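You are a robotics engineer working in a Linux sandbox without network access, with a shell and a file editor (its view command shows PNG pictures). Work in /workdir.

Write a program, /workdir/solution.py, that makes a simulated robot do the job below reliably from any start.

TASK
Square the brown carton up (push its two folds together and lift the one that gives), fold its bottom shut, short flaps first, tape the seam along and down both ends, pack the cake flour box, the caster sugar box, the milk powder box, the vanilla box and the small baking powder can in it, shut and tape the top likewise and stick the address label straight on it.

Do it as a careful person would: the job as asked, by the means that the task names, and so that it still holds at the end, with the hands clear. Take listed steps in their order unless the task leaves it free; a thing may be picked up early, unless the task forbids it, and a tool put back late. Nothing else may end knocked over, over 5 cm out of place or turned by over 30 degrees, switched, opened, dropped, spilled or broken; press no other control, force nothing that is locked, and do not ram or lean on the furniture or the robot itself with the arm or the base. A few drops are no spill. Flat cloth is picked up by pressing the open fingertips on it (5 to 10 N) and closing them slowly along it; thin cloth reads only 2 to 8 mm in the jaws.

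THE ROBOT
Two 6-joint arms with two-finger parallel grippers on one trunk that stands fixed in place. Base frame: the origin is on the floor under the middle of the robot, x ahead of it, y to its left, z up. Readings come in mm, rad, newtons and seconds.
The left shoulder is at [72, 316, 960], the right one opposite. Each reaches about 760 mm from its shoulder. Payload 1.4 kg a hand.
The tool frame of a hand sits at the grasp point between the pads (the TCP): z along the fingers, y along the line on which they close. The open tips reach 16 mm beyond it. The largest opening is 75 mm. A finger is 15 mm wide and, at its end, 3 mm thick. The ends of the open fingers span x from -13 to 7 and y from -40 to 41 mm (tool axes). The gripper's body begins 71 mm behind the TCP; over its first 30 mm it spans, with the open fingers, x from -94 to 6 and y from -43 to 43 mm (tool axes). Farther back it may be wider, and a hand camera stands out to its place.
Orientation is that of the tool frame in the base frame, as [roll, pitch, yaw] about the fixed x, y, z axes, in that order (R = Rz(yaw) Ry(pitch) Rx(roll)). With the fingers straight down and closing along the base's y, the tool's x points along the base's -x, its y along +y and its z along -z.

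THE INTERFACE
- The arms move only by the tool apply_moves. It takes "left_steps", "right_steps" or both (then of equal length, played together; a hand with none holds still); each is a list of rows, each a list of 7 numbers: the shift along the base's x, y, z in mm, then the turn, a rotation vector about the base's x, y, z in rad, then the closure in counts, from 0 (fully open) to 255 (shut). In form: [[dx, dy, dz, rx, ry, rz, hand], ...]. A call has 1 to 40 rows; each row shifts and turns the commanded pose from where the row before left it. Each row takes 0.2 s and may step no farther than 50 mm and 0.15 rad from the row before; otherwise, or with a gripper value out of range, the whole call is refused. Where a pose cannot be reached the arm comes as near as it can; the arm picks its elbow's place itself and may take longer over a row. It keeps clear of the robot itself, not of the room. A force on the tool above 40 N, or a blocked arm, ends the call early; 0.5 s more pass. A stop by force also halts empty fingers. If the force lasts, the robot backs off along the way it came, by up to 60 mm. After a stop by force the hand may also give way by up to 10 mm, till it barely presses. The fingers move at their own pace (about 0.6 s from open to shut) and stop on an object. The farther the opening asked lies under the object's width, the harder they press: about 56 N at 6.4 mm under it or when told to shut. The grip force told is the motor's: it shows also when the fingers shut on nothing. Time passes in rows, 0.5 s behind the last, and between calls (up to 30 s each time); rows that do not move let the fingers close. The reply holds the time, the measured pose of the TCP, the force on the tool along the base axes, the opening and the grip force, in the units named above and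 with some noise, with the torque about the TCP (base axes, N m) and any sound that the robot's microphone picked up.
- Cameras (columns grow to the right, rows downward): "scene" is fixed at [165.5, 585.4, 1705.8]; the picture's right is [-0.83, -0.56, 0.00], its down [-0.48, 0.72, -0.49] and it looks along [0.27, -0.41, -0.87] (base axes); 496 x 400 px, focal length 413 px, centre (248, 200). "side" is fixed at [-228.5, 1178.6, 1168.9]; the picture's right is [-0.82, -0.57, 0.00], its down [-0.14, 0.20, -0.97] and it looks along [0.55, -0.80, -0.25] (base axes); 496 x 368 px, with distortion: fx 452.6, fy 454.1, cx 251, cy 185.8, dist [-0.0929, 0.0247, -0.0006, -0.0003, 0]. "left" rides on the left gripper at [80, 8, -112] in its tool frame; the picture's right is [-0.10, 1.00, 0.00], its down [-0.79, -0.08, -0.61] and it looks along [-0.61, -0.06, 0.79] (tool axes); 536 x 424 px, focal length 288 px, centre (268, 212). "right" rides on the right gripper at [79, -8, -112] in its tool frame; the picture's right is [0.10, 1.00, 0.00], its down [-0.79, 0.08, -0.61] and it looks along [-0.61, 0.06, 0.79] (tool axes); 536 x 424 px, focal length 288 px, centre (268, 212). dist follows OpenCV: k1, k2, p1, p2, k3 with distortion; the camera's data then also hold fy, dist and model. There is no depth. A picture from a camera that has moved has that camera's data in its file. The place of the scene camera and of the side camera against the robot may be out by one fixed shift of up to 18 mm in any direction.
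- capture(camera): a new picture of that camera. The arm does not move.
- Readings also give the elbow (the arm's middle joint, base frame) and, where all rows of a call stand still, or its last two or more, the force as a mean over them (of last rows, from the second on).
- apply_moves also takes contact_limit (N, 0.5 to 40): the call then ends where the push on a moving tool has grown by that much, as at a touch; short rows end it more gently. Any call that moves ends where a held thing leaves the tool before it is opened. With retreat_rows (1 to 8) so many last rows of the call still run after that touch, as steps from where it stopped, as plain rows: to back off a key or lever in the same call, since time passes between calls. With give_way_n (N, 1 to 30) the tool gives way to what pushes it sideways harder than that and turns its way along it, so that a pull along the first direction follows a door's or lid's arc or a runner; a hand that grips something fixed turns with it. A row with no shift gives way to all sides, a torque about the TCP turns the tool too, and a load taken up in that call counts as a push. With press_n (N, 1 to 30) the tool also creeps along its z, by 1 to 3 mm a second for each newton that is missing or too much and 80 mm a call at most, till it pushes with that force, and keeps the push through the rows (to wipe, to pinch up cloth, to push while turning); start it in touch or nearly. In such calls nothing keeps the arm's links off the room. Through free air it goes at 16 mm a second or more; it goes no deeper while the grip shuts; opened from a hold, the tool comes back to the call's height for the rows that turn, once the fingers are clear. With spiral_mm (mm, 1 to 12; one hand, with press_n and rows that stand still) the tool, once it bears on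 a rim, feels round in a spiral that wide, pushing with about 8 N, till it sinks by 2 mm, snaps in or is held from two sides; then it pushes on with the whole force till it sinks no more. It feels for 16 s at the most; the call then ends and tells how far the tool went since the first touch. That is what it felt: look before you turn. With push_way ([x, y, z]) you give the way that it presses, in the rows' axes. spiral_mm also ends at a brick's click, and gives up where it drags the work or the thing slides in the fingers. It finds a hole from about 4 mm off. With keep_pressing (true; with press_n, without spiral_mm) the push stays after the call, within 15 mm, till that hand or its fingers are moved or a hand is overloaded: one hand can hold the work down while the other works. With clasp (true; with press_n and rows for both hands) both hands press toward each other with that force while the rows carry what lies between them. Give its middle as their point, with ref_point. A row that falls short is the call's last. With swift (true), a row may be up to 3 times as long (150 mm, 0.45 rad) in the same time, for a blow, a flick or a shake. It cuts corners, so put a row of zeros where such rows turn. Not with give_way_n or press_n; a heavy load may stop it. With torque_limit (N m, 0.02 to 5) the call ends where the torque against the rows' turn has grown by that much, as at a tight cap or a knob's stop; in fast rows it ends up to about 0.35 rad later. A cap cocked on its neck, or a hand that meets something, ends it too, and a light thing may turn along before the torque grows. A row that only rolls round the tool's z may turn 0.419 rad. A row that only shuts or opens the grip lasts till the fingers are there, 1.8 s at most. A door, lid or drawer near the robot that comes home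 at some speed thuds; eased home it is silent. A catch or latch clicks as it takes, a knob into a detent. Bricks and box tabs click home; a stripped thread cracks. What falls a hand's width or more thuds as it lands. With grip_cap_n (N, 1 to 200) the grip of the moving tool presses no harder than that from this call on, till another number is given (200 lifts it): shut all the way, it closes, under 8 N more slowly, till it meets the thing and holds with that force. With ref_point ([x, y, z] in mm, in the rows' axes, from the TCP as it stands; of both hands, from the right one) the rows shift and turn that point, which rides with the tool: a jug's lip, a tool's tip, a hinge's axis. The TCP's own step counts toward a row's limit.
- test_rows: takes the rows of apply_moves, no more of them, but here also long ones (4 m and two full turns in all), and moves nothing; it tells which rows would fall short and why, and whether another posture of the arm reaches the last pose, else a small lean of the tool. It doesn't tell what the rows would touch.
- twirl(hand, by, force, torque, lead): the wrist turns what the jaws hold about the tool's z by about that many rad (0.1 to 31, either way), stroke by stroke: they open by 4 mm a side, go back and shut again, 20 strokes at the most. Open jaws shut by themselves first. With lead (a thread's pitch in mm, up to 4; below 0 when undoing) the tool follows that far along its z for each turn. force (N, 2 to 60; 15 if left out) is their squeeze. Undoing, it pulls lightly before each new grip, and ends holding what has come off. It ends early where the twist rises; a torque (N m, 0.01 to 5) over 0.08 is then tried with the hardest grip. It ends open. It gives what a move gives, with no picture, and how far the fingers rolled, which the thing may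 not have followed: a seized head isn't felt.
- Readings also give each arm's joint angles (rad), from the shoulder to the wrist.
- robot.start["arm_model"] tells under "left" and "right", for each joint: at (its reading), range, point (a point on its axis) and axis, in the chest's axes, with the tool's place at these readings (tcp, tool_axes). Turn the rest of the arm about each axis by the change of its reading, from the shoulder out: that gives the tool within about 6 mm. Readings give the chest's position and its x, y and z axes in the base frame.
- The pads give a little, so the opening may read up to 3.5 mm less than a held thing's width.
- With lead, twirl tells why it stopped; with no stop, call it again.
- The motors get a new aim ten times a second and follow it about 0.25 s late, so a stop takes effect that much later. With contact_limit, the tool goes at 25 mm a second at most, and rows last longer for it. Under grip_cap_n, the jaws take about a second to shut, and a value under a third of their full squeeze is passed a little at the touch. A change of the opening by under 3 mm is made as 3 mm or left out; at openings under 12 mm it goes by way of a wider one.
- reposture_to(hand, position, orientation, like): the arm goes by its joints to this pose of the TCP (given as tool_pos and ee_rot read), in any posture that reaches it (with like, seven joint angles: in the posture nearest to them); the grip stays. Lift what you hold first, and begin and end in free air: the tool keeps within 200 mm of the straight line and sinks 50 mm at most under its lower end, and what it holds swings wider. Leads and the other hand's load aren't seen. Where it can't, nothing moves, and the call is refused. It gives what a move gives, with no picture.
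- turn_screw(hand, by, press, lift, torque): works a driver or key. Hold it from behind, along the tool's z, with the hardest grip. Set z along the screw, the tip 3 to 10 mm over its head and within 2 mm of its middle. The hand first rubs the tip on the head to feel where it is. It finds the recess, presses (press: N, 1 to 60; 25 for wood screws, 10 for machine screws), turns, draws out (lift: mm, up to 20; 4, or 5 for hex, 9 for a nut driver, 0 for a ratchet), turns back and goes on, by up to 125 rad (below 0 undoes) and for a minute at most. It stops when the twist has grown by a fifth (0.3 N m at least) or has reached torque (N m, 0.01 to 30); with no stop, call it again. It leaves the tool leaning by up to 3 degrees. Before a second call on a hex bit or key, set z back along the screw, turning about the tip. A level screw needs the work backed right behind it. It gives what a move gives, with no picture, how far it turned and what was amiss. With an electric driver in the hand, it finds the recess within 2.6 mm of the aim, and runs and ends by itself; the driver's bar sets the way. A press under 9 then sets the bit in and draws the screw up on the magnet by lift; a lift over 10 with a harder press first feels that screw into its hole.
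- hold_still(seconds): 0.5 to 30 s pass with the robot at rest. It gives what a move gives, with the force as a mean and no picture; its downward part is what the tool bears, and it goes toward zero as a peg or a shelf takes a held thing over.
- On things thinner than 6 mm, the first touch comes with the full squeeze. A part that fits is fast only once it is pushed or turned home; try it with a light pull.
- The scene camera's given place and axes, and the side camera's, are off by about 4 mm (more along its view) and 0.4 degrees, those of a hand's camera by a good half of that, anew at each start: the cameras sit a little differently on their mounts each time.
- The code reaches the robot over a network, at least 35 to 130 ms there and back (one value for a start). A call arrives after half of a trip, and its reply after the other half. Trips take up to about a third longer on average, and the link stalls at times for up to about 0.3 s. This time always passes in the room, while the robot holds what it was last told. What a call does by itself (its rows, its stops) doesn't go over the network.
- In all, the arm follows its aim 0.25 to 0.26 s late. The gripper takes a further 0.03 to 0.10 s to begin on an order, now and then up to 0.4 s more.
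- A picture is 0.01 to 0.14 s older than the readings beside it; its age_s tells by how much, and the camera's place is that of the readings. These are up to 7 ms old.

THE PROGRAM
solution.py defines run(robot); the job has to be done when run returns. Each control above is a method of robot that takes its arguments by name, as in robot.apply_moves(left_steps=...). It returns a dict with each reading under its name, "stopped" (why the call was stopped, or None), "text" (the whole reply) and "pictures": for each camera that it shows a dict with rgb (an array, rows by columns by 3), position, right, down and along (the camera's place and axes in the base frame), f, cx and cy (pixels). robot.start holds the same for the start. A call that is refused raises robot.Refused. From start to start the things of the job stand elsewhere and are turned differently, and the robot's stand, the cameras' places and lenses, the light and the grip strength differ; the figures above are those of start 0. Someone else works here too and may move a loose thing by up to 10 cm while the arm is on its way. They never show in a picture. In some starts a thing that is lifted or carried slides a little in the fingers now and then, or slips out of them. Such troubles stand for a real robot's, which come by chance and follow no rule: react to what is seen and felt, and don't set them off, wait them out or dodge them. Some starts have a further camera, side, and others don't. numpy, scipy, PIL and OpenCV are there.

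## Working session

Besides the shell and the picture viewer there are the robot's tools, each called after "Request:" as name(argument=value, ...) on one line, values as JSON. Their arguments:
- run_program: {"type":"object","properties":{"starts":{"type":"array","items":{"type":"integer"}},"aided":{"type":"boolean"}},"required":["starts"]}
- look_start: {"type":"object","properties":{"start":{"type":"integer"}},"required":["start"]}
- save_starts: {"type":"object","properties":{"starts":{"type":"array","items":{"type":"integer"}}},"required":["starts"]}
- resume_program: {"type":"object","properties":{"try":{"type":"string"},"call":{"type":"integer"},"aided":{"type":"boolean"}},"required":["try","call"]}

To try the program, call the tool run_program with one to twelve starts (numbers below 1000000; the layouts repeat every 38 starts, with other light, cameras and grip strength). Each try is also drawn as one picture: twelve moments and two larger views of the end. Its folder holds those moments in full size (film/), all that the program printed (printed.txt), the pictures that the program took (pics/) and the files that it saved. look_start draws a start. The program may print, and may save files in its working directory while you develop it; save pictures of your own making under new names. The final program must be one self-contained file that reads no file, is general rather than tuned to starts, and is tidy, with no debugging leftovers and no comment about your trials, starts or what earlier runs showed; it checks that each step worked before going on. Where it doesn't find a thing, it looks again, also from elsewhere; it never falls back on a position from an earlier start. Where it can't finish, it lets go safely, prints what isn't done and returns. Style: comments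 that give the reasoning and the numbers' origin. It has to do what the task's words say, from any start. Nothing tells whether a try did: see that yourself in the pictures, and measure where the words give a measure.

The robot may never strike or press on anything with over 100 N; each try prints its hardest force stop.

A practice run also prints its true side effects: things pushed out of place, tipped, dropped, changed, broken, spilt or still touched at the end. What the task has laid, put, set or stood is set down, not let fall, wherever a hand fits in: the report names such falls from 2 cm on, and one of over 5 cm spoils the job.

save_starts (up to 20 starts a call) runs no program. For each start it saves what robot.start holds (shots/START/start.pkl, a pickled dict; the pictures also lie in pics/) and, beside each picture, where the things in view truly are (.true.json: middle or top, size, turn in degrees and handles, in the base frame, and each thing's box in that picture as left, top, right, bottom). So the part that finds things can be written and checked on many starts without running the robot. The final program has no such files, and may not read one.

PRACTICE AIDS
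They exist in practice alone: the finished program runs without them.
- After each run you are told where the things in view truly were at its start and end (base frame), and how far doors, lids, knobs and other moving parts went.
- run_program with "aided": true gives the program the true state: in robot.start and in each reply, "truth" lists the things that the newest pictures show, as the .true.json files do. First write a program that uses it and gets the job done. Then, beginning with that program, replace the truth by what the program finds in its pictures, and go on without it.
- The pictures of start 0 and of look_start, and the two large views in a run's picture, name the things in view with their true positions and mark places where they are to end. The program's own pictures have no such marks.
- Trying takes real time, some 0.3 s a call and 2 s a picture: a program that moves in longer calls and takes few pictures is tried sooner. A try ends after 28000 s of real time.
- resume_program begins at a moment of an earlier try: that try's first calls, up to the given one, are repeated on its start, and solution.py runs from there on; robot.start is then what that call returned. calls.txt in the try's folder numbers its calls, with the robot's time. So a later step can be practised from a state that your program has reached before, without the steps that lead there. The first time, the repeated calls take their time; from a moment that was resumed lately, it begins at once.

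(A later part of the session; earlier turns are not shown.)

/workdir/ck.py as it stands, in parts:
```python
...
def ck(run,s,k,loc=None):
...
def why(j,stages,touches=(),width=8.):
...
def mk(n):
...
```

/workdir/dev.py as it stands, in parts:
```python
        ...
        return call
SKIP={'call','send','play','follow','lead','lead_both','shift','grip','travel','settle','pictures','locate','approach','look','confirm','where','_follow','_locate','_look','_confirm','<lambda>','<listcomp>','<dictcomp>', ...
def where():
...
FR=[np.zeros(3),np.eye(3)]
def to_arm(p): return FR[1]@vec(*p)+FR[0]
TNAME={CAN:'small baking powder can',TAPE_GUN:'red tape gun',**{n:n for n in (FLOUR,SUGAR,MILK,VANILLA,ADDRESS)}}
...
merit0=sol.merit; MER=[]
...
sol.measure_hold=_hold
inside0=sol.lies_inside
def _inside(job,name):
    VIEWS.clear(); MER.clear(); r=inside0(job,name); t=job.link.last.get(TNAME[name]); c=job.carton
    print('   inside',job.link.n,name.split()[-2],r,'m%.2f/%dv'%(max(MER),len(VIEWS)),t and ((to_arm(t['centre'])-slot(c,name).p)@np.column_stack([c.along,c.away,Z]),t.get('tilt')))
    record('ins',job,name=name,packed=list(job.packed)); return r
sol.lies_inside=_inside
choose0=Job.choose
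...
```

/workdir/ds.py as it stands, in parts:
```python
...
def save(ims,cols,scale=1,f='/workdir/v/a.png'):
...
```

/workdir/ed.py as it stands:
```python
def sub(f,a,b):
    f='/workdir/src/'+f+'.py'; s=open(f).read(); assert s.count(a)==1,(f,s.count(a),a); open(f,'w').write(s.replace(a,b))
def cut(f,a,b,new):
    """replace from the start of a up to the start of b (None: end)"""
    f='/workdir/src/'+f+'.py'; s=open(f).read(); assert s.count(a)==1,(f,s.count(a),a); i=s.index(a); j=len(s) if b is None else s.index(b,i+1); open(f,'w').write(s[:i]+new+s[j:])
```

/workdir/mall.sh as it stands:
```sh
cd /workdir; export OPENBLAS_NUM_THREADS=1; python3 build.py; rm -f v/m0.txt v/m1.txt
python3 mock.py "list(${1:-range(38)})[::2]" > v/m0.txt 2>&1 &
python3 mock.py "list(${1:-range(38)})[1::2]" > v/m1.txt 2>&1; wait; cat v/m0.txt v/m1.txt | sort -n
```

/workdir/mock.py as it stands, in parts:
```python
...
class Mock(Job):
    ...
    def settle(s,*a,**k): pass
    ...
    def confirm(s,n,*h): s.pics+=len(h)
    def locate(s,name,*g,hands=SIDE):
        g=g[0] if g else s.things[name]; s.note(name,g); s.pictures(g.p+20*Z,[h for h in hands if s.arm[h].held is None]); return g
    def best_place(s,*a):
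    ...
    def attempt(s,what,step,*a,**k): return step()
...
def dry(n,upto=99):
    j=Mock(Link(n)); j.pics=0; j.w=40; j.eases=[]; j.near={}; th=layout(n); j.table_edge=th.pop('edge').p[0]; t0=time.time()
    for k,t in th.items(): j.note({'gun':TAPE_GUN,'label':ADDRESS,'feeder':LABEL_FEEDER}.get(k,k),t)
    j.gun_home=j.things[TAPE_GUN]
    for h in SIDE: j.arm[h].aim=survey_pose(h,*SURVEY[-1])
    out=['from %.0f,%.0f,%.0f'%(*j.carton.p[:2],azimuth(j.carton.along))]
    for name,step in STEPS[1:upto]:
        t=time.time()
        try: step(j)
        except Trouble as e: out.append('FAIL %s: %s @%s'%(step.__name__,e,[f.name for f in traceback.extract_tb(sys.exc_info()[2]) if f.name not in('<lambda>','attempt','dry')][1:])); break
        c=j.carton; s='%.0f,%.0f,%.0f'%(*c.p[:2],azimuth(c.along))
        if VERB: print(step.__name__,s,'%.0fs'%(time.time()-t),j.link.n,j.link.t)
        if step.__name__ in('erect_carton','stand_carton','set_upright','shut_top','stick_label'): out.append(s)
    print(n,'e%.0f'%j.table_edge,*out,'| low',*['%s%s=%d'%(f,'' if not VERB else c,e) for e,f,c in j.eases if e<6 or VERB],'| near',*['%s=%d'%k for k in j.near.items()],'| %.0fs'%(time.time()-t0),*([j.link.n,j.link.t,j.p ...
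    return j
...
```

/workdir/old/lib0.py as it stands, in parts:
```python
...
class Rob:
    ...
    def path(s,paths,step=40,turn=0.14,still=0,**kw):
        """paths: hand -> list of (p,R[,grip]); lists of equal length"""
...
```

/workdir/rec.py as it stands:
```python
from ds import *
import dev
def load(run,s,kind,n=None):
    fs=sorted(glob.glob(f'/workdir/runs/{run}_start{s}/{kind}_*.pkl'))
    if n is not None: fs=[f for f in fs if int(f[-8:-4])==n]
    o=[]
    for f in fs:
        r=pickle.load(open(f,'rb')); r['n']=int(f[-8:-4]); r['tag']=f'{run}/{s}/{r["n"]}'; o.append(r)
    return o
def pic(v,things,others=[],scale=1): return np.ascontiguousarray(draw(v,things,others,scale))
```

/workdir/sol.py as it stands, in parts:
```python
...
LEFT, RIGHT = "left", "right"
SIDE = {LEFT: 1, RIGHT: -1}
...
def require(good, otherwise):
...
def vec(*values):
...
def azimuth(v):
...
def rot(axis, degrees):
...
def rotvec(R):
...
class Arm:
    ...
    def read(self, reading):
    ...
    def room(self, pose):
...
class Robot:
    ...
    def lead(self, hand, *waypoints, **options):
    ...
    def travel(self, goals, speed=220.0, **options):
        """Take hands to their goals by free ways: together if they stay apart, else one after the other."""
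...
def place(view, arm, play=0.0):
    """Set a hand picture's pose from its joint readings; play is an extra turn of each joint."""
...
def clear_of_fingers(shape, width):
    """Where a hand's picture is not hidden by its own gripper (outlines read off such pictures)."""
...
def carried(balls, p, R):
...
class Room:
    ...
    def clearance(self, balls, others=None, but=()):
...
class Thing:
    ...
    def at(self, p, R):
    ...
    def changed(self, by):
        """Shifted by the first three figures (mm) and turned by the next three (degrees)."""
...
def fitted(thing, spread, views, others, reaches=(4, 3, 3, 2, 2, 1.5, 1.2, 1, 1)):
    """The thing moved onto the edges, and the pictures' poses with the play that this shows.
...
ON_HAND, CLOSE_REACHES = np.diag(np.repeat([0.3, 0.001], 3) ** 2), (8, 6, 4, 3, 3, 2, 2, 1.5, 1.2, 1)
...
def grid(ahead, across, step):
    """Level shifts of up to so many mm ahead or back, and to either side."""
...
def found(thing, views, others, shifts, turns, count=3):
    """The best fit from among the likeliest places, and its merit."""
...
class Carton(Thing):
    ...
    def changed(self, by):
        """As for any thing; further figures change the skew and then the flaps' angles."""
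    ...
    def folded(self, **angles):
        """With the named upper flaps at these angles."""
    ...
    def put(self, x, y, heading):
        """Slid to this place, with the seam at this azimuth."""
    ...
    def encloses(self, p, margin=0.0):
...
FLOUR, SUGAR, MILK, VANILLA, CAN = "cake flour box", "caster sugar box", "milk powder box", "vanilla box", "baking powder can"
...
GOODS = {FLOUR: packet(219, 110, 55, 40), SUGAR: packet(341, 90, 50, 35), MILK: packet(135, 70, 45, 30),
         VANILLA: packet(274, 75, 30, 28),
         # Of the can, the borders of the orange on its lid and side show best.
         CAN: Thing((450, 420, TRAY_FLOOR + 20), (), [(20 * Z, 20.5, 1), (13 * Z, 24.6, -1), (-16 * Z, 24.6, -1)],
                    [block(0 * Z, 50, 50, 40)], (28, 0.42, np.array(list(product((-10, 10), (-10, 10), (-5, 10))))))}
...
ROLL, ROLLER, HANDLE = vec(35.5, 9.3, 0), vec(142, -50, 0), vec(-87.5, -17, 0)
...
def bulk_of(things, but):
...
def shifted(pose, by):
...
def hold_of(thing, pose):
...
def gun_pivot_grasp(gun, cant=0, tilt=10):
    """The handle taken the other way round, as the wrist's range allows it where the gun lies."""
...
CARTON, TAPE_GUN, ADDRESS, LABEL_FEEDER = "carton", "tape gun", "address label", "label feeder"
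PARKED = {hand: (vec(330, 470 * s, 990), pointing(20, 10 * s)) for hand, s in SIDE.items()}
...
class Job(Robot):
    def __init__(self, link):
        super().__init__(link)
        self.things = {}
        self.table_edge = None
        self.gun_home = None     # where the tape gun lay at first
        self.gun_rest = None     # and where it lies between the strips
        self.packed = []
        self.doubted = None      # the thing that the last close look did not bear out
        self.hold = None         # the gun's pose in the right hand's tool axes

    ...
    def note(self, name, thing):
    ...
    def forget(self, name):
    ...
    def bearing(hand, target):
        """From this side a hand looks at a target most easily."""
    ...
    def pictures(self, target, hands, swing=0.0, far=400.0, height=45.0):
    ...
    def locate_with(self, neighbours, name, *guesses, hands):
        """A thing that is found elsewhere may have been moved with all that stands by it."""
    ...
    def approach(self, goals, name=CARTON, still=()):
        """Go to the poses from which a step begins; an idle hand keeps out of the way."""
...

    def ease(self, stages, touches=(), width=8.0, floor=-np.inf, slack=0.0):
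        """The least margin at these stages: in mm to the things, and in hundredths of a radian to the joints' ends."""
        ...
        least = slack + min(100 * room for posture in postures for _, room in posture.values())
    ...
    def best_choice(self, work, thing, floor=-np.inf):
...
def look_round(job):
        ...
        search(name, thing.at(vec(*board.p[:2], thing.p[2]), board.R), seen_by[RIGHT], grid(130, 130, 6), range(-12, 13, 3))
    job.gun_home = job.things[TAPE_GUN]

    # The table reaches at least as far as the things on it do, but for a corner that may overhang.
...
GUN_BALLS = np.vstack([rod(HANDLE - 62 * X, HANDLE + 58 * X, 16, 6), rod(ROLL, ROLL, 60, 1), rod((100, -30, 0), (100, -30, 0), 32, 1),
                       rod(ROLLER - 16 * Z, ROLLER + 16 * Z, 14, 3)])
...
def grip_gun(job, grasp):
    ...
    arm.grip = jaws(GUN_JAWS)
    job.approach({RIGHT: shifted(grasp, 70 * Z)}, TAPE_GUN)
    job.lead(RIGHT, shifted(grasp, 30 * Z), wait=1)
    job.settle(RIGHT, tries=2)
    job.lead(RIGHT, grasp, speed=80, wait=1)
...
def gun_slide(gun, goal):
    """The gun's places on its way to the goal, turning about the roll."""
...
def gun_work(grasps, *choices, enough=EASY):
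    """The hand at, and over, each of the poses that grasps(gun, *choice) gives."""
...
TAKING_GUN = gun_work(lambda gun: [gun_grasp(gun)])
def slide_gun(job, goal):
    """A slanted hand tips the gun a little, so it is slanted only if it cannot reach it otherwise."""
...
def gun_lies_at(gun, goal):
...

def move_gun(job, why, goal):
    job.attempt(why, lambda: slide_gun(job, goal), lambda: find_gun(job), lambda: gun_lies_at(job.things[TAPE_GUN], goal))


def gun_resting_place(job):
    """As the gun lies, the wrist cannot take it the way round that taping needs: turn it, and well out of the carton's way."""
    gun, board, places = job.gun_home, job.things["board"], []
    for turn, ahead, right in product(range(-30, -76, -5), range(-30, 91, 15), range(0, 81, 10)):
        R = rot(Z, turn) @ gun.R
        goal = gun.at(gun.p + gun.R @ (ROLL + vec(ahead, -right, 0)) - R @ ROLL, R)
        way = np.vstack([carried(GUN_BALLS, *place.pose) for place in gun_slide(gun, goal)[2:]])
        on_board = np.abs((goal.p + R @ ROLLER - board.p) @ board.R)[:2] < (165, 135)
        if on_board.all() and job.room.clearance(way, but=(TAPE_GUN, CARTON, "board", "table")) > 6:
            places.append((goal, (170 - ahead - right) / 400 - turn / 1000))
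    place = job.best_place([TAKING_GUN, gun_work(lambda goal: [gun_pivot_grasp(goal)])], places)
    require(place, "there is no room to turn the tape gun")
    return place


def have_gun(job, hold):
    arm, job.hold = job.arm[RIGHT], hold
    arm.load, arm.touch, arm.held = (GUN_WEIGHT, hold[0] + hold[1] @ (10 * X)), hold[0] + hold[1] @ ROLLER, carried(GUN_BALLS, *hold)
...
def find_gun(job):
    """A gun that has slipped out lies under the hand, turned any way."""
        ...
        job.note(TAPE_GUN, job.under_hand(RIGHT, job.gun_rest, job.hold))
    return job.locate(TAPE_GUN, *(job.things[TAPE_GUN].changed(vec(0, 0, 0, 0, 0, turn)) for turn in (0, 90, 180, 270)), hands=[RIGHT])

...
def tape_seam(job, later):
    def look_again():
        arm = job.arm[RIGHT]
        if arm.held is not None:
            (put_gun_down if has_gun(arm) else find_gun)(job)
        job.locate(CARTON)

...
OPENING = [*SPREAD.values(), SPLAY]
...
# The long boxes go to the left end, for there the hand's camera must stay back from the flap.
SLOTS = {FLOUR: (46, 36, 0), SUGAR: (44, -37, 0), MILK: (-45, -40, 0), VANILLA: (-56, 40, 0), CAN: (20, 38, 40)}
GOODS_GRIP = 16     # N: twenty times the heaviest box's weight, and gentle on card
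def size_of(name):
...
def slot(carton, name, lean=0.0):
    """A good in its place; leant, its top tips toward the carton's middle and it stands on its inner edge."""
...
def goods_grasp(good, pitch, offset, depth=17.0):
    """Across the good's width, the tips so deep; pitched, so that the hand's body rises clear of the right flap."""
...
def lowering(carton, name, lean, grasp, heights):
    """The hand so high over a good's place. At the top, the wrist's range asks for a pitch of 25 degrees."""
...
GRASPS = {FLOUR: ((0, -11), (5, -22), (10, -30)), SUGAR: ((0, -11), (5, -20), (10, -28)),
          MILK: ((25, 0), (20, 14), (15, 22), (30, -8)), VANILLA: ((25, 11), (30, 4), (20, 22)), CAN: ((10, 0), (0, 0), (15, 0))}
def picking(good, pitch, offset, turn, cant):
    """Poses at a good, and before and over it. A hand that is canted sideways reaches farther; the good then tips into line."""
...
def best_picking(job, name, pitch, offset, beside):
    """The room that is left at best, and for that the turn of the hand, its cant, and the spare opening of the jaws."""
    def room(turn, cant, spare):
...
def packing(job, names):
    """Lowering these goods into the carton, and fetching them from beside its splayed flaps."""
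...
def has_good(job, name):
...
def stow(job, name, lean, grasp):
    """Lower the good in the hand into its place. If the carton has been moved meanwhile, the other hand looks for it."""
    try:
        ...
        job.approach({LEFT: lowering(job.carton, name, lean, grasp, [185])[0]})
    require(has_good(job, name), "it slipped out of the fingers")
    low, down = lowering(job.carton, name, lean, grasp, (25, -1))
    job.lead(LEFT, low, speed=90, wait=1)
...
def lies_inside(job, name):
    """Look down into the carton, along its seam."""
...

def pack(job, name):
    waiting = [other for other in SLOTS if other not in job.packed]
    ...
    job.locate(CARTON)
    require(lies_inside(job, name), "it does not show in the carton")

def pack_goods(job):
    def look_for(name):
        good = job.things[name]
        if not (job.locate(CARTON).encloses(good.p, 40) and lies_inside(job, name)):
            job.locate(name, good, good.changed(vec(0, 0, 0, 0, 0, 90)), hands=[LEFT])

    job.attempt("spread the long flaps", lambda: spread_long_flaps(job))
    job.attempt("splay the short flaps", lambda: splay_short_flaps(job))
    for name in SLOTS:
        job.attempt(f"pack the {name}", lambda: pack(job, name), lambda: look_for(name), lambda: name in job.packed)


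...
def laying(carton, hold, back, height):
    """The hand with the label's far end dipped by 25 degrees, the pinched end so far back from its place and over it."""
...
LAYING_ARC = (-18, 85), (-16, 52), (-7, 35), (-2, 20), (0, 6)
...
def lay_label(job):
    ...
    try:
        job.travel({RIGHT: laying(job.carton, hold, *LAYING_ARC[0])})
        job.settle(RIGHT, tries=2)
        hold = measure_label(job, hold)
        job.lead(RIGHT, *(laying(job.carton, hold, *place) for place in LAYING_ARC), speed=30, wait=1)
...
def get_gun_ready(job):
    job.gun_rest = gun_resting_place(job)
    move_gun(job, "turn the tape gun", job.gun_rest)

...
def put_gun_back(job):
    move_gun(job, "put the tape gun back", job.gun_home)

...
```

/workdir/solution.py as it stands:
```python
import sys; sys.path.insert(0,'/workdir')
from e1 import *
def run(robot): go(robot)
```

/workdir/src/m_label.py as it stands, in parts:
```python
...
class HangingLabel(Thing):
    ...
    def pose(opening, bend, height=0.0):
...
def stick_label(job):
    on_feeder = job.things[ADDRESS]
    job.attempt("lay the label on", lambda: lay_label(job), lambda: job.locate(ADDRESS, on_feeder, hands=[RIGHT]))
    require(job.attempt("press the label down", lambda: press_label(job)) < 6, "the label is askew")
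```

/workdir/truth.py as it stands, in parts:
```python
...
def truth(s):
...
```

```bash
cd /workdir && export OPENBLAS_NUM_THREADS=1 && cat > t2.py <<'E'
from rec import *
from dev import *
import glob,collections
ims=[]
for f in sorted(glob.glob('runs/08[01]_start*/con_*.pkl')):
    r=pickle.load(open(f,'rb'))
    if r['name']!=CARTON or len(r['views'])!=1: continue
    v=r['views'][0]
    if v.hand!=LEFT: continue
    nm=[n for n in SLOTS if TNAME[n] in v.truth and np.linalg.norm(vec(*v.truth[TNAME[n]]['centre'])-v.tool[0])<60]
    if not nm: continue
    nm=nm[0]; dev.FR[:]=r['frame']; c=r['things'][CARTON]
    # nominal: nearest grasp of the table
    best=min(((np.linalg.norm(lowering(c,nm,l,(*g,d),[185])[0][0]-v.tool[0]),l,g,d) for l in (8,11,14) for g in GRASPS[nm] for d in (17,)),key=lambda x:x[0])
    g0=GOODS[nm]; hold=hold_of(g0,goods_grasp(g0,*best[2],best[3])); guess=g0.at(*hold)
    w=copy(v); (w.p,w.R),w.doubt=hold_of(v,v.tool),ON_HAND; w.free=clear_of_fingers(v.rgb.shape[:2],v.width)
    fits=[fitted(guess.changed(np.r_[dx*guess.R[:,0],0,0,0]),(5,1.5,4,2,4,0.5),[w],[],CLOSE_REACHES) for dx in (0,-8,8)]
    g,vs=max(fits,key=lambda f:merit0(*f,[]))
    tp=v.tool[1].T@(to_arm(v.truth[TNAME[nm]]['centre'])-v.tool[0])
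    print(f[5:-4],nm.split()[-2],'%.0f'%best[0],best[2],'m',np.round([100*merit0(*x,[]) for x in fits]),'fit',(g.p-guess.p)@guess.R,'rot',np.degrees(rotvec(guess.R.T@g.R)),'true',(tp-guess.p)@guess.R)
    ims.append(pic(vs[0],[g]))
save(ims[:12],4,0.6)
E
python3 - < t2.py
```

```text
081_start101/con_0472 flour 4 (0, -11) m [46. 25. 10.] fit [-1.2  1.  -6.4] rot [-0.8  6.1 -0.1] true [ 0.8  1.3 -3.8]
081_start101/con_0503 sugar 2 (0, -11) m [44. 25. 27.] fit [-0.4  1.7 -5.2] rot [0.9 0.8 0.3] true [ 2.3  0.1 -2.3]
081_start101/con_0529 powder 1 (25, 0) m [31. 30. 10.] fit [-6.9  0.9 -5.8] rot [-1.1  0.3  0.5] true [ 0.   7.6 -4.7]
081_start101/con_0563 vanilla 2 (30, 4) m [24. 24.  9.] fit [-6.2  1.1 -4.2] rot [-0.6  1.2  0.4] true [-1.4  2.8 -1.6]
081_start101/con_0590 powder 1 (10, 0) m [43. 21. 30.] fit [3.  0.7 3.2] rot [ 0.3  2.2 -0. ] true [0.6 1.8 0.2]
081_start106/con_0404 flour 2 (0, -11) m [36. 27. 43.] fit [ 5.2 -0.6 -3.4] rot [0.8 2.2 0.3] true [ 5.8  1.3 -2.4]
081_start106/con_0412 flour 2 (0, -11) m [39. 32. 42.] fit [ 4.8 -0.6 -3.5] rot [0.8 2.2 0.3] true [ 5.8  0.3 -2.1]
081_start106/con_0449 sugar 3 (0, -11) m [46. 33. 25.] fit [-1.6 -0.9 -2.1] rot [ 0.9 -0.5  0. ] true [ 1.7  0.7 -1. ]
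081_start106/con_0500 powder 4 (30, -8) m [34. 18. 42.] fit [ 2.  -0.  -4.1] rot [ 0.3 -0.9  0.2] true [ 7.7  0.9 -3.5]
081_start106/con_0540 vanilla 1 (30, 4) m [32. 13. 33.] fit [-1.3  0.4 -2.6] rot [ 0.1 -0.6 -0.1] true [ 3.7  0.6 -0.7]
081_start111/con_0372 flour 3 (0, -11) m [52. 29. 37.] fit [ 1.  -1.3 -2.8] rot [ 0.1 -0.5 -0.2] true [4.5 1.6 0.9]
081_start111/con_0397 sugar 5 (0, -11) m [46. 30. 29.] fit [ 1.  -1.1 -2.4] rot [ 0.7 -0.6 -0.1] true [ 4.2  3.2 -0.2]
081_start111/con_0424 powder 7 (20, 14) m [20. 13. 17.] fit [ 4.  -0.3 -3.6] rot [-0.  -3.6 -0.1] true [ 6.4  1.4 -6.1]
081_start121/con_0399 flour 3 (0, -11) m [25. 19. 10.] fit [-1.8  0.2 -3.3] rot [-0.2  3.5  0.1] true [-2.9  1.  -6. ]
081_start121/con_0425 sugar 2 (0, -11) m [50. 27. 23.] fit [-1.2 -1.2 -3.6] rot [1.5 0.6 0. ] true [-0.6  3.6  0.9]
081_start121/con_0475 powder 2 (20, 14) m [ 9.  8. 14.] fit [9.8 0.8 2.6] rot [-1.1 -4.2  0.5] true [  2.3   2.9 -13.6]
081_start121/con_0502 vanilla 1 (30, 4) m [27. 10. 26.] fit [-1.8 -1.8 -5.1] rot [-0.8  0.6  0.2] true [1.8 1.2 0.1]
081_start121/con_0529 powder 5 (10, 0) m [47. 26. 27.] fit [-0.8 -1.6  0.2] rot [ 1.2  0.4 -0.2] true [-1.9  1.3  2.3]
```

View /workdir/v/a.png

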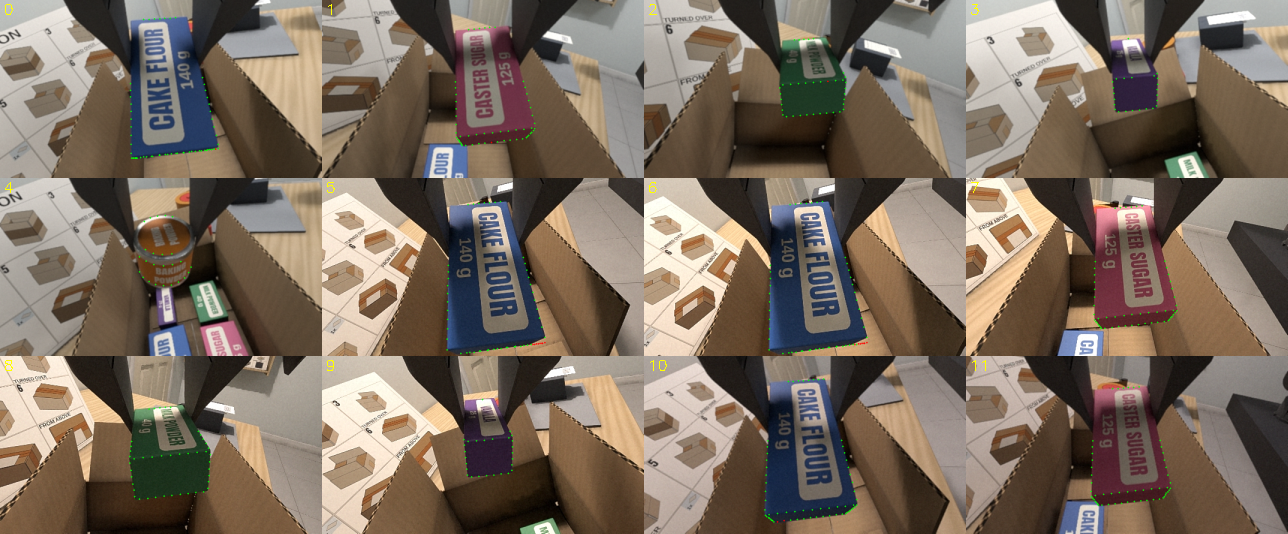

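```bash
cd /workdir && export OPENBLAS_NUM_THREADS=1 && sed -i 's/^save(ims\[:12\],4,0.6)/save([ims[k] for k in (12,15,13,8)],2,1)/' t2.py && python3 - < t2.py >/dev/null; python3 - <<'E'
import pickle,sys
sys.path.insert(0,'.')
from dev import *
for f in ('111/con_0424','121/con_0475','121/con_0399','101/con_0472','106/con_0500','101/con_0529'):
    r=pickle.load(open('runs/081_start%s.pkl'%f,'rb')); v=r['views'][0]
    print(f,v.width,[(k,t.get('tilt'),t['centre']) for k,t in v.truth.items() if 'box' in k and t['centre'][2]>850])
E
grep -n "pack\|stow" runs/081_start111/moves.txt | sed -n 20,34p | cut -c1-150;  grep -n "pack\|stow" runs/081_start121/moves.txt | sed -n 20,32p | cut -c1-150
```

```text
111/con_0424 43.7 [('milk powder box', 14, [436.0, -3.0, 936.0])]
121/con_0475 42.9 [('milk powder box', 15, [499.0, 86.0, 937.0])]
121/con_0399 53.6 [('cake flour box', 32, [484.0, 130.0, 946.0])]
101/con_0472 54.0 [('cake flour box', 33, [421.0, 69.0, 945.0])]
106/con_0500 43.8 [('milk powder box', 10, [460.0, -38.0, 947.0])]
101/con_0529 43.7 [('milk powder box', 12, [477.0, 13.0, 943.0])]
217:415 pack:10  l[400 449 803] e[-2 -1 -2] r[-1  0  0] F[ 0 -1  2] w67.2
218:418 pack:12  l[404 450 776] e[2 1 3] r[ 0 -1  0] F[1 1 2] w67.2
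219:420 pack:19  l[407 450 830] e[5 1 1] r[ 0 -1  0] F[ 0  1 -2] w43.7
220:421 stow:3  l[440   7 962] e[ 3 -3  1] r[-1  0  0] F[-6  3 -3] w43.7
221:425 stow:12  l[401   0 813] e[0 3 7] r[0 0 1] F[2 0 4] w43.7
222:427 stow:14  l[399 -10 797] e[ 4 -5 17] r[-1 -1  0] F[ 1  1 11] w43.7
223:430 pack:33  l[442   4 951] e[ 7 -6 -1] r[-1 -2  0] F[-6  3 -3] w54.6
224:431 pack:34  l[ 263   91 1030] e[3 0 0] r[0 0 0] F[ 2 -1  2] w54.6 r[ 323  -90 1016] e[-1  0 -1] r[1 1 0] F[ 0 -1 -2] w0.0
231:466 pack:10  l[394 444 803] e[-2 -3 -2] r[0 0 0] F[1 0 1] w66.7
232:469 pack:12  l[398 446 773] e[1 0 0] r[0 0 0] F[ 0 -1  3] w66.7
233:471 pack:19  l[398 446 829] e[ 2  0 -1] r[0 0 0] F[ 0 -1 -3] w42.9
234:472 stow:3  l[500  86 966] e[ 4 -3  3] r[ 0 -1  0] F[-6  1 -2] w42.9
235:476 stow:12  l[473  80 804] e[-4  0 -1] r[0 1 0] F[0 0 0] w42.9
236:478 stow:14  l[478  76 790] e[ 5 -1 11] r[ 0 -1  1] F[0 1 3] w42.9
237:481 pack:33  l[501  84 956] e[ 6 -5  3] r[-1 -2  0] F[-5  1 -1] w54.0
238:482 pack:34  l[ 330  135 1029] e[ 2 -3 -2] r[0 0 0] F[ 2 -2  1] w54.0 r[ 417  -15 1020] e[-2 -1  4] r[0 0 0] F[-7 -3 -4] w0.0
240:489 pack:9  l[330 449 828] e[ 0 -4  0] r[ 0  1 -1] F[0 0 2] w52.4
241:493 pack:10  l[327 451 800] e[-3 -2 -3] r[-1  0  0] F[-1 -1  1] w52.4
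242:496 pack:12  l[330 454 773] e[0 1 2] r[0 0 0] F[ 0 -1  2] w52.4
243:498 pack:19  l[334 456 830] e[4 2 2] r[ 1 -1  0] F[ 0  0 -3] w29.3
244:499 stow:3  l[500  65 956] e[ 0 -3  0] r[-1  0  1] F[-5  3 -2] w29.3
```

View /workdir/v/a.png

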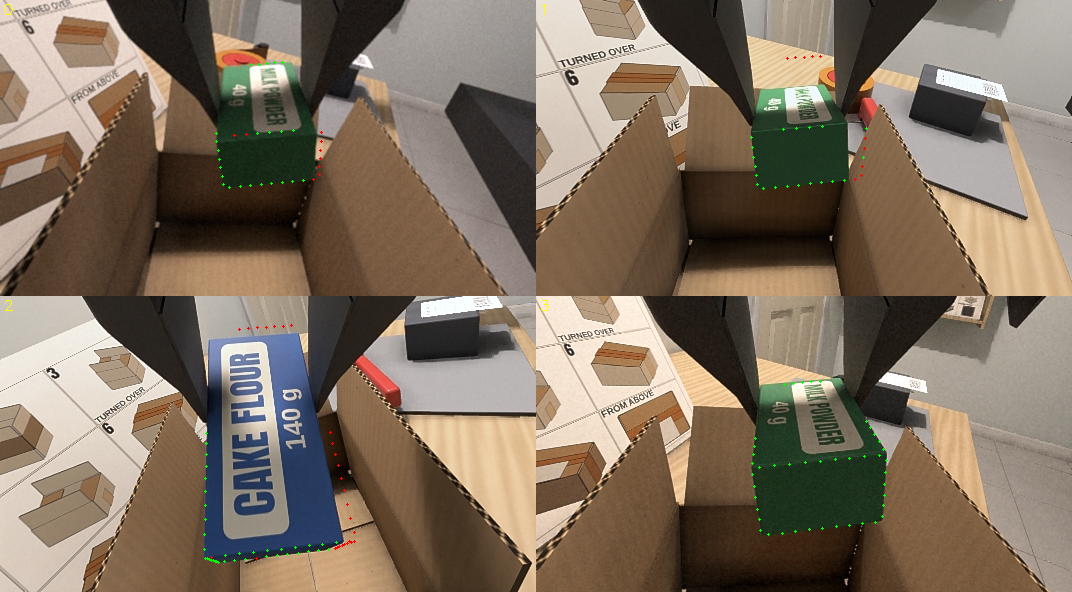

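```bash
cd /workdir && export OPENBLAS_NUM_THREADS=1 && python3 - <<'E'
from ed import *
sub('l_pack','SLOTS = {FLOUR: (46, 36, 0), SUGAR: (44, -37, 0), MILK: (-45, -40, 0), VANILLA: (-56, 40, 0), CAN: (20, 38, 40)}','SLOTS = {FLOUR: (46, 36, 0), SUGAR: (46, -37, 0), MILK: (-47, -40, 0), VANILLA: (-59, 40, 0), CAN: (20, 38, 40)}')
cut('l_pack','    low, down = lowering(job.carton','def pack(job','''    # A hand that stops short has set the good on its neighbour: there is room toward the right end.
    for along in (0, -9):
        low, down = (shifted(pose, along * job.carton.along) for pose in lowering(job.carton, name, lean, grasp, (42, -1)))
        job.lead(LEFT, low, speed=90, wait=1)
        job.settle(LEFT, tries=1)
        job.lead(LEFT, down, speed=40, wait=1)
        if job.arm[LEFT].pose()[0][2] < down[0][2] + 13:
            break


def note_packed(job, name):
    job.packed.append(name)
    job.forget(name)


def look_inside(job, name):
    """Look down into the carton, along its seam: for the good in its place, then anywhere.

    The walls hide much of it, so a low merit will do; an empty place gives up to 0.22, and the whole floor 0.32.
    """
    carton, views = job.carton, []
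    swing = azimuth(carton.along) - job.bearing(LEFT, carton.p)
    for more, far, turns, least in ((0, 24, range(-12, 13, 4), 0.27), (-15, 150, range(0, 180, 10), 0.36)):
        views += job.pictures(carton.p - 20 * Z, [LEFT], swing + more, 340, 65)
        good, sure = found(slot(carton, name), views, bulk_of(job.things, name), grid(far, far, 6), turns)
        if sure >= least and carton.encloses(good.p):
            return note_packed(job, name)


''')
sub('l_pack','''    require(lies_inside(job, name), "it does not show in the carton")''','''    look_inside(job, name)
    require(name in job.packed, "it does not show in the carton")''')
cut('l_pack','    def look_for(name)','    job.attempt("spread','''    def look_for(name):
        good = job.things[name]
        if job.locate(CARTON).encloses(good.p, 40):
            look_inside(job, name)
        if name not in job.packed:
            neighbours = [other for other in ("tray", *SLOTS) if other != name and other not in job.packed]
            if job.carton.encloses(job.locate_with(neighbours, name, good, good.changed(vec(0, 0, 0, 0, 0, 90)), hands=[LEFT]).p):
                note_packed(job, name)

''')
# the gun's home
sub('j_tape','''    job.approach({RIGHT: shifted(grasp, 70 * Z)}, TAPE_GUN)
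''','''    job.approach({RIGHT: shifted(grasp, 70 * Z)}, TAPE_GUN)
    job.gun_home = job.gun_home or job.things[TAPE_GUN]
''')
cut('j_tape','def move_gun','def have_gun','''def move_gun(job, why, goal):
    job.attempt(why, lambda: slide_gun(job, goal()), lambda: find_gun(job), lambda: gun_lies_at(job.things[TAPE_GUN], goal()))


def gun_resting_place(job):
    """As the gun lies, the wrist cannot take it the way round that taping needs: turn it, and well out of the carton's way."""
    gun, board, places = job.things[TAPE_GUN], job.things["board"], []
    if job.gun_home is None:
        for turn, ahead, right in product(range(-30, -91, -5), range(-30, 91, 15), range(-20, 81, 10)):
            R = rot(Z, turn) @ gun.R
            goal = gun.at(gun.p + gun.R @ (ROLL + vec(ahead, -right, 0)) - R @ ROLL, R)
            way = np.vstack([carried(GUN_BALLS, *place.pose) for place in gun_slide(gun, goal)[2:]])
            overhangs = (np.abs((goal.p + R @ ROLLER - board.p) @ board.R)[:2] > (165, 135)).any()
            if job.room.clearance(way, but=(TAPE_GUN, CARTON, "board", "table")) > 6:
                places.append((goal, (170 - ahead - right) / 400 - turn / 1000 + 0.6 * overhangs))
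        job.gun_rest = job.best_place([TAKING_GUN, gun_work(lambda goal: [gun_pivot_grasp(goal)])], places)
    require(job.gun_rest, "there is no room to turn the tape gun")
    return job.gun_rest


''')
sub('j_tape','''    return job.locate(TAPE_GUN, *(job.things[TAPE_GUN].changed(vec(0, 0, 0, 0, 0, turn)) for turn in (0, 90, 180, 270)), hands=[RIGHT])''',
'''    guesses = (job.things[TAPE_GUN].changed(vec(0, 0, 0, 0, 0, turn)) for turn in (0, 90, 180, 270))
    return job.locate_with(("board", LABEL_FEEDER, ADDRESS), TAPE_GUN, *guesses, hands=[RIGHT])''')
sub('z_run','''    job.gun_rest = gun_resting_place(job)
    move_gun(job, "turn the tape gun", job.gun_rest)''','''    move_gun(job, "turn the tape gun", lambda: gun_resting_place(job))''')
sub('z_run','"put the tape gun back", job.gun_home)','"put the tape gun back", lambda: job.gun_home)')
sub('g_job','''    job.gun_home = job.things[TAPE_GUN]
''','')
sub('g_job','# where the tape gun lay at first','# where the tape gun lay when it was first touched')
sub('m_label','lambda: job.locate(ADDRESS, on_feeder, hands=[RIGHT]))','look_again)')
sub('m_label','''    on_feeder = job.things[ADDRESS]
''','''    def look_again():
        job.locate(CARTON)
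        job.locate_with([LABEL_FEEDER], ADDRESS, hands=[RIGHT])

''')
s=open('dev.py').read()
s=s.replace('inside0=sol.lies_inside','inside0=sol.look_inside').replace('sol.lies_inside=_inside','sol.look_inside=_inside').replace("r=inside0(job,name); t=","inside0(job,name); r=name in job.packed; t=").replace("'pictures','locate','approach'","'pictures','locate','locate_with','approach'")
open('dev.py','w').write(s)
for f in ('mock.py','ck.py'):
    s=open(f).read().replace("    j.gun_home=j.things[TAPE_GUN]\n","").replace("hands=SIDE):","hands=SIDE,sides=1):"); open(f,'w').write(s)
E
python3 build.py; python3 lint.py | tail -5; grep -n "ADDRESS" src/m_label.py; time python3 mock.py "[0]" v
```

```text
unused []
unused members set()
unused in refined {'others', 'views'}
3019 lines; over 130: 42
79:                (35, 45, 53, 60, 65), (15, 24, 5), touches=(ADDRESS, LABEL_FEEDER), width=40, enough=2 * ENOUGH)
81:                (20, 32, 44), touches=(ADDRESS,))
86:    label, arm, width = job.things[ADDRESS], job.arm[RIGHT], label_jaws(pitch)
92:    job.approach({RIGHT: before_label(label, pitch, skew, 40)}, ADDRESS)
101:    del job.room.things[ADDRESS]
120:    arm, (pitch, skew) = job.arm[RIGHT], job.choose(PINCHING, job.things[ADDRESS])
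144:    label = job.locate(ADDRESS, label_place(carton))
151:        job.locate_with([LABEL_FEEDER], ADDRESS, hands=[RIGHT])
get_gun_ready 491,21,80 0s 9 21.4
erect_carton 506,108,80 1s 31 74.00000000000001
stand_carton 466,20,110 7s 40 98.80000000000001
shut_bottom 466,20,110 4s 83 244.99999999999994
tape_bottom 490,20,110 6s 167 469.8000000000001
set_upright 466,80,120 3s 178 498.40000000000015
pack_goods 466,80,120 10s 265 707.5999999999992
shut_top 478,20,110 10s 318 885.3999999999992
tape_top 490,20,110 7s 404 1120.7999999999993
stick_label 490,20,75 2s 431 1198.5999999999992
put_gun_back 490,20,75 0s 440 1219.5999999999992
0 e352 from 491,21,80 506,108,80 466,20,110 466,80,120 478,20,110 490,20,75 | low slide_gun(0, 10)=13 square_up(22,)=38 open_folds(-25, 21, 33)=12 handle(('far', 44, 20, 32),)=13 ready_for_short_flaps(22,)=54 ready_for_short_flaps(26,)=25 ready_for_short_flaps(22,)=54 ready_for_short_flaps(26,)=25 ready_for_short_flaps(22,)=54 ready_for_short_flaps(26,)=25 crease(74,)=17 crease(54,)=29 flatten(15,)=17 hold_shut(35,)=55 hold_shut(35,)=50 turn_over((20, 34),)=16 spread_long_flaps(33,)=33 spread_long_flaps(33,)=33 splay_short_flaps(12, 38)=39 ready_for_short_flaps(22,)=48 ready_for_short_flaps(26,)=33 ready_for_short_flaps(22,)=48 ready_for_short_flaps(26,)=33 ready_for_short_flaps(22,)=48 ready_for_short_flaps(26,)=33 crease(74,)=15 crease(15, 88)=26 crease(54,)=18 flatten(15,)=15 hold_shut(35,)=81 hold_shut(35,)=78 lay_label(35, 15)=50 press_label(44,)=62 slide_gun(0, 10)=13 | near flour(14, 5, -22, 180, -14, 14) g8 r75 p=9 sugar(11, 5, -20, 180, 0, 22) g1 r33 p=10 powder(11, 20, 14, 180, 0, 22) g1 r5 p=10 vanilla(11, 30, 4, 180, 0, 22) g3 r53 p=10 powder(11, 10, 0, 60, -7, 22) g9 r59 p=10 SLIDE@ready_for_short_flaps=61 SLIDE@lay_label=0 | 51s 440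 1219.5999999999992 151
real	0m50.982s
user	0m50.427s
sys	0m0.040s
```

```bash
cd /workdir && export OPENBLAS_NUM_THREADS=1 && python3 - <<'E'
from ed import *
sub('g_job','''    def ease(self,''','''    def bring(self, hand, goal):
        """Take what a hand holds to goal(carton). If the carton has been moved meanwhile, the other hand looks for it."""
        try:
            self.approach({hand: goal(self.carton)})
        except Trouble:
            if self.doubted is not self.carton:
                raise
            self.travel({hand: PARKED[hand]})
            self.approach({hand: goal(self.locate(CARTON))})

    def ease(self,''')
cut('l_pack','''    """Lower the good in the hand into its place. If''','    require(has_good(job, name), "it slipped','''    job.bring(LEFT, lambda carton: lowering(carton, name, lean, grasp, [185])[0])
''')
sub('m_label','''        job.travel({RIGHT: laying(job.carton, hold, *LAYING_ARC[0])})
        job.settle(RIGHT, tries=2)
''','''        job.bring(RIGHT, lambda carton: laying(carton, hold, *LAYING_ARC[0]))
''')
s=open('dev.py').read().replace("'locate_with',","'locate_with','bring',"); open('dev.py','w').write(s)
E
sed -n 54,130p src/b_room.py; bash mall.sh "[1,4]"
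```

```text
class Room:
    """The things round the arms, each a list of boxes under its name."""

    def __init__(self):
        # The robot's beam is taken 8 mm larger all round, as the robot keeps its arms that far from it.
        square = np.eye(3)
        self.things = {"table": [Box((700, 0, TABLE - 50), square, (1060, 1800, 100))],
                       "robot": [Box((34, 0, 830), square, (284, 856, 82)), Box((0, 0, 1300), square, (70, 70, 900))]}

    def boxes(self, but=()):
        return [box for name, boxes in self.things.items() if name not in but for box in boxes]

    def clearance(self, balls, others=None, but=()):
        least = gaps(balls, self.boxes(but)).min()
        if others is not None:
            least = min(least, apartness(balls, others))
        return least

    def route(self, arm, goal, others):
        """Postures that take an arm to a goal, with as wide a margin as can be had."""
        for margin, leeway in ((24, 2), (12, 5), (5, 10)):
            way = self.way_with(margin, leeway, arm, goal, others)
            if way:
                return way
        raise Trouble(f"the {arm.hand} arm finds no free way to {np.round(goal[0])}")

    def way_with(self, margin, leeway, arm, goal, others):
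        """Near an end that has less than the margin, what it has less the leeway will do.

        The shortest way over a net of postures is tried, and where it fails that link is struck out.
        """
        hand, width = arm.hand, max(arm.width, 75 * (1 - arm.grip / 255))

        def free(q):
            return self.clearance(arm_balls(hand, q, width, arm.held), others)

        ends = [joints_for(hand, *pose[:2])[0] for pose in (arm.aim, goal)]
        allowed = [(pose, free(q)) for pose, q in zip((arm.aim, goal), ends)]

        def fine(q):
            here = pose_at(hand, q)
            return free(q) >= min(margin, *(have - leeway + 0.2 * np.linalg.norm(here[0] - pose[0]) for pose, have in allowed))

        def steps(a, b):
            count = int(np.abs((b - a) * JOINT_LEVER).sum() / 22) + 1
            return [a + (b - a) * (k + 1) / count for k in range(count)]

        dice, nodes, verdicts = np.random.default_rng(0), list(ends), {}
        for spread in (0, 0.12, 0.25, 0.4, 0.5):
            if spread:
                near = [joints_for(hand, p + far * way, R)[0] for p, R in (arm.aim[:2], goal[:2]) for far in (250 * spread, 500 * spread)
                        for way in (Z, -R[:, 2], unit(Z - R[:, 2]), SIDE[hand] * Y, unit(SIDE[hand] * Y - R[:, 2]), -X, X)]
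                near += [ends[0] + dice.uniform(-0.1, 1.1) * (ends[1] - ends[0]) + dice.normal(0, spread, 6) for _ in range(50)]
                nodes += [q for q in np.clip(near, *(JOINT_RANGE + [0.06, -0.06]).T)
                          if joints_for(hand, *pose_at(hand, q))[1] > 0.03 and fine(q)]
            lengths = cdist(np.array(nodes) * JOINT_LEVER, np.array(nodes) * JOINT_LEVER) + 40
            for _ in range(120):
                for (i, j), good in verdicts.items():
                    lengths[i, j] *= good
                before = dijkstra(lengths, indices=0, return_predecessors=True)[1]
                if before[1] < 0:
                    break
                way = [1]
                while way[0] != 0:
                    way.insert(0, before[way[0]])
                for i, j in zip(way, way[1:]):
                    if (i, j) not in verdicts:
                        between_them = steps(nodes[i], nodes[j])
                        verdicts[i, j] = verdicts[j, i] = all(map(fine, between_them[1::2] + between_them[::2]))
                    if not verdicts[i, j]:
                        break
                else:
                    return [nodes[i] for i in way]
        return None
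1 e184 from 385,63,102 398,150,81 382,120,120 370,120,120 FAIL pack_goods: there is no place on the table where the arms can do the next step @['pack', 'arrange', 'standing_place', '<genexpr>'] | low | near | 47s
4 e291 from 478,-29,60 522,48,60 418,40,115 418,-20,130 FAIL shut_top: the right arm cannot reach [ 522. -249.  913.] @['fold_shut', 'bend_short_flap', 'approach', 'travel', 'follow', 'follow'] | low | near | 86s
```

```bash
cd /workdir && export OPENBLAS_NUM_THREADS=1 && cat > t2.py <<'E'
from ck import *
import sol
j=mk(1); print({k:(np.int32(t.p),int(azimuth(t.R[:,0]))) for k,t in j.things.items()})
c=ck('081',121,8).carton.folded(left=-34,right=-34,near=-8,far=-8)
for pl in ((370,120,120),(400,100,120),(430,60,125),(400,40,125),(400,0,125)):
    print(pl,end=' ')
    for nm in SLOTS:
        j.note(CARTON,c.put(*pl)); print(nm.split()[-2],[round(j.best_choice(w,j.carton)[0]) for w in packing(j,[nm])],round(best_picking(j,nm,*GRASPS[nm][0],{})[0]),end=' ')
    print('open',[round(j.best_choice(w,j.carton)[0]) for w in OPENING])
E
python3 - < t2.py; python3 mock.py "[1]" v | tail -1 | cut -c1-1200
```

```text
{'leaflet': (array([556,  79, 740], dtype=int32), 0), 'carton': (array([384,  62, 746], dtype=int32), 102), 'address label': (array([ 306, -392,  823], dtype=int32), -2), 'label feeder': (array([ 336, -393,  785], dtype=int32), -2), 'tape gun': (array([ 400, -248,  777], dtype=int32), -2), 'board': (array([ 393, -323,  744], dtype=int32), -2), 'cake flour box': (array([316, 605, 764], dtype=int32), 9), 'caster sugar box': (array([329, 521, 761], dtype=int32), 9), 'milk powder box': (array([296, 438, 759], dtype=int32), 9), 'vanilla box': (array([312, 371, 758], dtype=int32), 9), 'baking powder can': (array([403, 421, 764], dtype=int32), 9), 'tray': (array([333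, 496, 746], dtype=int32), 9)}
(370, 120, 120) flour [32, 156] 10 sugar [27, 95] 10 powder [20, -8] -8 vanilla [16, -22] -22 powder [70, 53] 10 open [65, 65, 45]
(400, 100, 120) flour [32, 156] 10 sugar [27, 95] 10 powder [20, -8] -8 vanilla [16, -22] -22 powder [69, 70] 10 open [64, 58, 44]
(430, 60, 125) flour [32, 156] 10 sugar [27, 95] 10 powder [19, -8] -8 vanilla [16, -22] -22 powder [64, 112] 10 open [68, 41, 37]
(400, 40, 125) flour [32, 156] 10 sugar [27, 95] 10 powder [20, -8] -8 vanilla [16, -22] -22 powder [64, 132] 10 open [76, 48, 37]
(400, 0, 125) flour [32, 156] 10 sugar [27, 95] 10 powder [16, -8] -8 vanilla [16, -22] -22 powder [59, 171] 10 open [78, 40, 33]
1 e184 from 385,63,102 398,150,81 382,120,120 370,120,120 FAIL pack_goods: there is no place on the table where the arms can do the next step @['pack', 'arrange', 'standing_place', '<genexpr>'] | low slide_gun(0, 10)=23 drag_flat(140, -15, 20)=20 square_up(12,)=56 open_folds(-10, 33, 21)=13 handle(('far', 22, -55, 40),)=12 ready_for_short_flaps(22,)=40 ready_for_short_flaps(26,)=22 ready_for_short_flaps(22,)=40 ready_for_short_flaps(26,)=22 ready_for_short_flaps(22,)=40 ready_for_short_flaps(26,)=22 crease(66,)=8 crease(46,)=11 crease(66,)=8 flatten(15,)=34 hold_shut(35,)=58 hold_shut(35,)=57 turn_over((10, 45),)=22 spread_long_flaps(33,)=65 spread_long_flaps(33,)=65 splay_short_flaps(12, 26)=36 | near flour(14, 0, -11, 180, 0, 22) g10 r79 p=10 sugar(11, 0, -11, 180, 0, 22) g1 r49 p=10 | 47s 237 658.1999999999995 83
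```

```bash
cd /workdir && export OPENBLAS_NUM_THREADS=1 && cat > t2.py <<'E'
from ck import *
import sol
for n in range(38):
    j=mk(n); o=''
    for nm in SLOTS:
        r=[best_picking(j,nm,*g,{}) for g in GRASPS[nm]]
        if r[0][0]<3:
            o+=' %s %s'%(nm.split()[-2],[(round(x[0]),*x[1:3]) for x in r])
            if n==1: why(j,[{LEFT:p} for p in picking(j.things[nm],*GRASPS[nm][0],*r[0][1:3])],(nm,'tray','table'),size_of(nm)[1]+r[0][3])
        j.forget(nm)
    if o: print(n,o)
E
python3 - < t2.py
```

```text
0  flour [(1, 180, -14), (10, 180, -14), (10, 180, 0)] sugar [(1, 180, 0), (10, 180, 0), (10, 180, 0)]
  0 l|robot=-8
  1 l|robot=4
  2
  0 l|robot=-22
  1 l|robot=-12
  2 l|robot=13
1  powder [(-8, 180, 20), (-5, 180, 20), (-1, 180, 20), (-12, 180, 20)] vanilla [(-22, 180, 0), (-21, 180, 0), (-20, 180, -20)]
```

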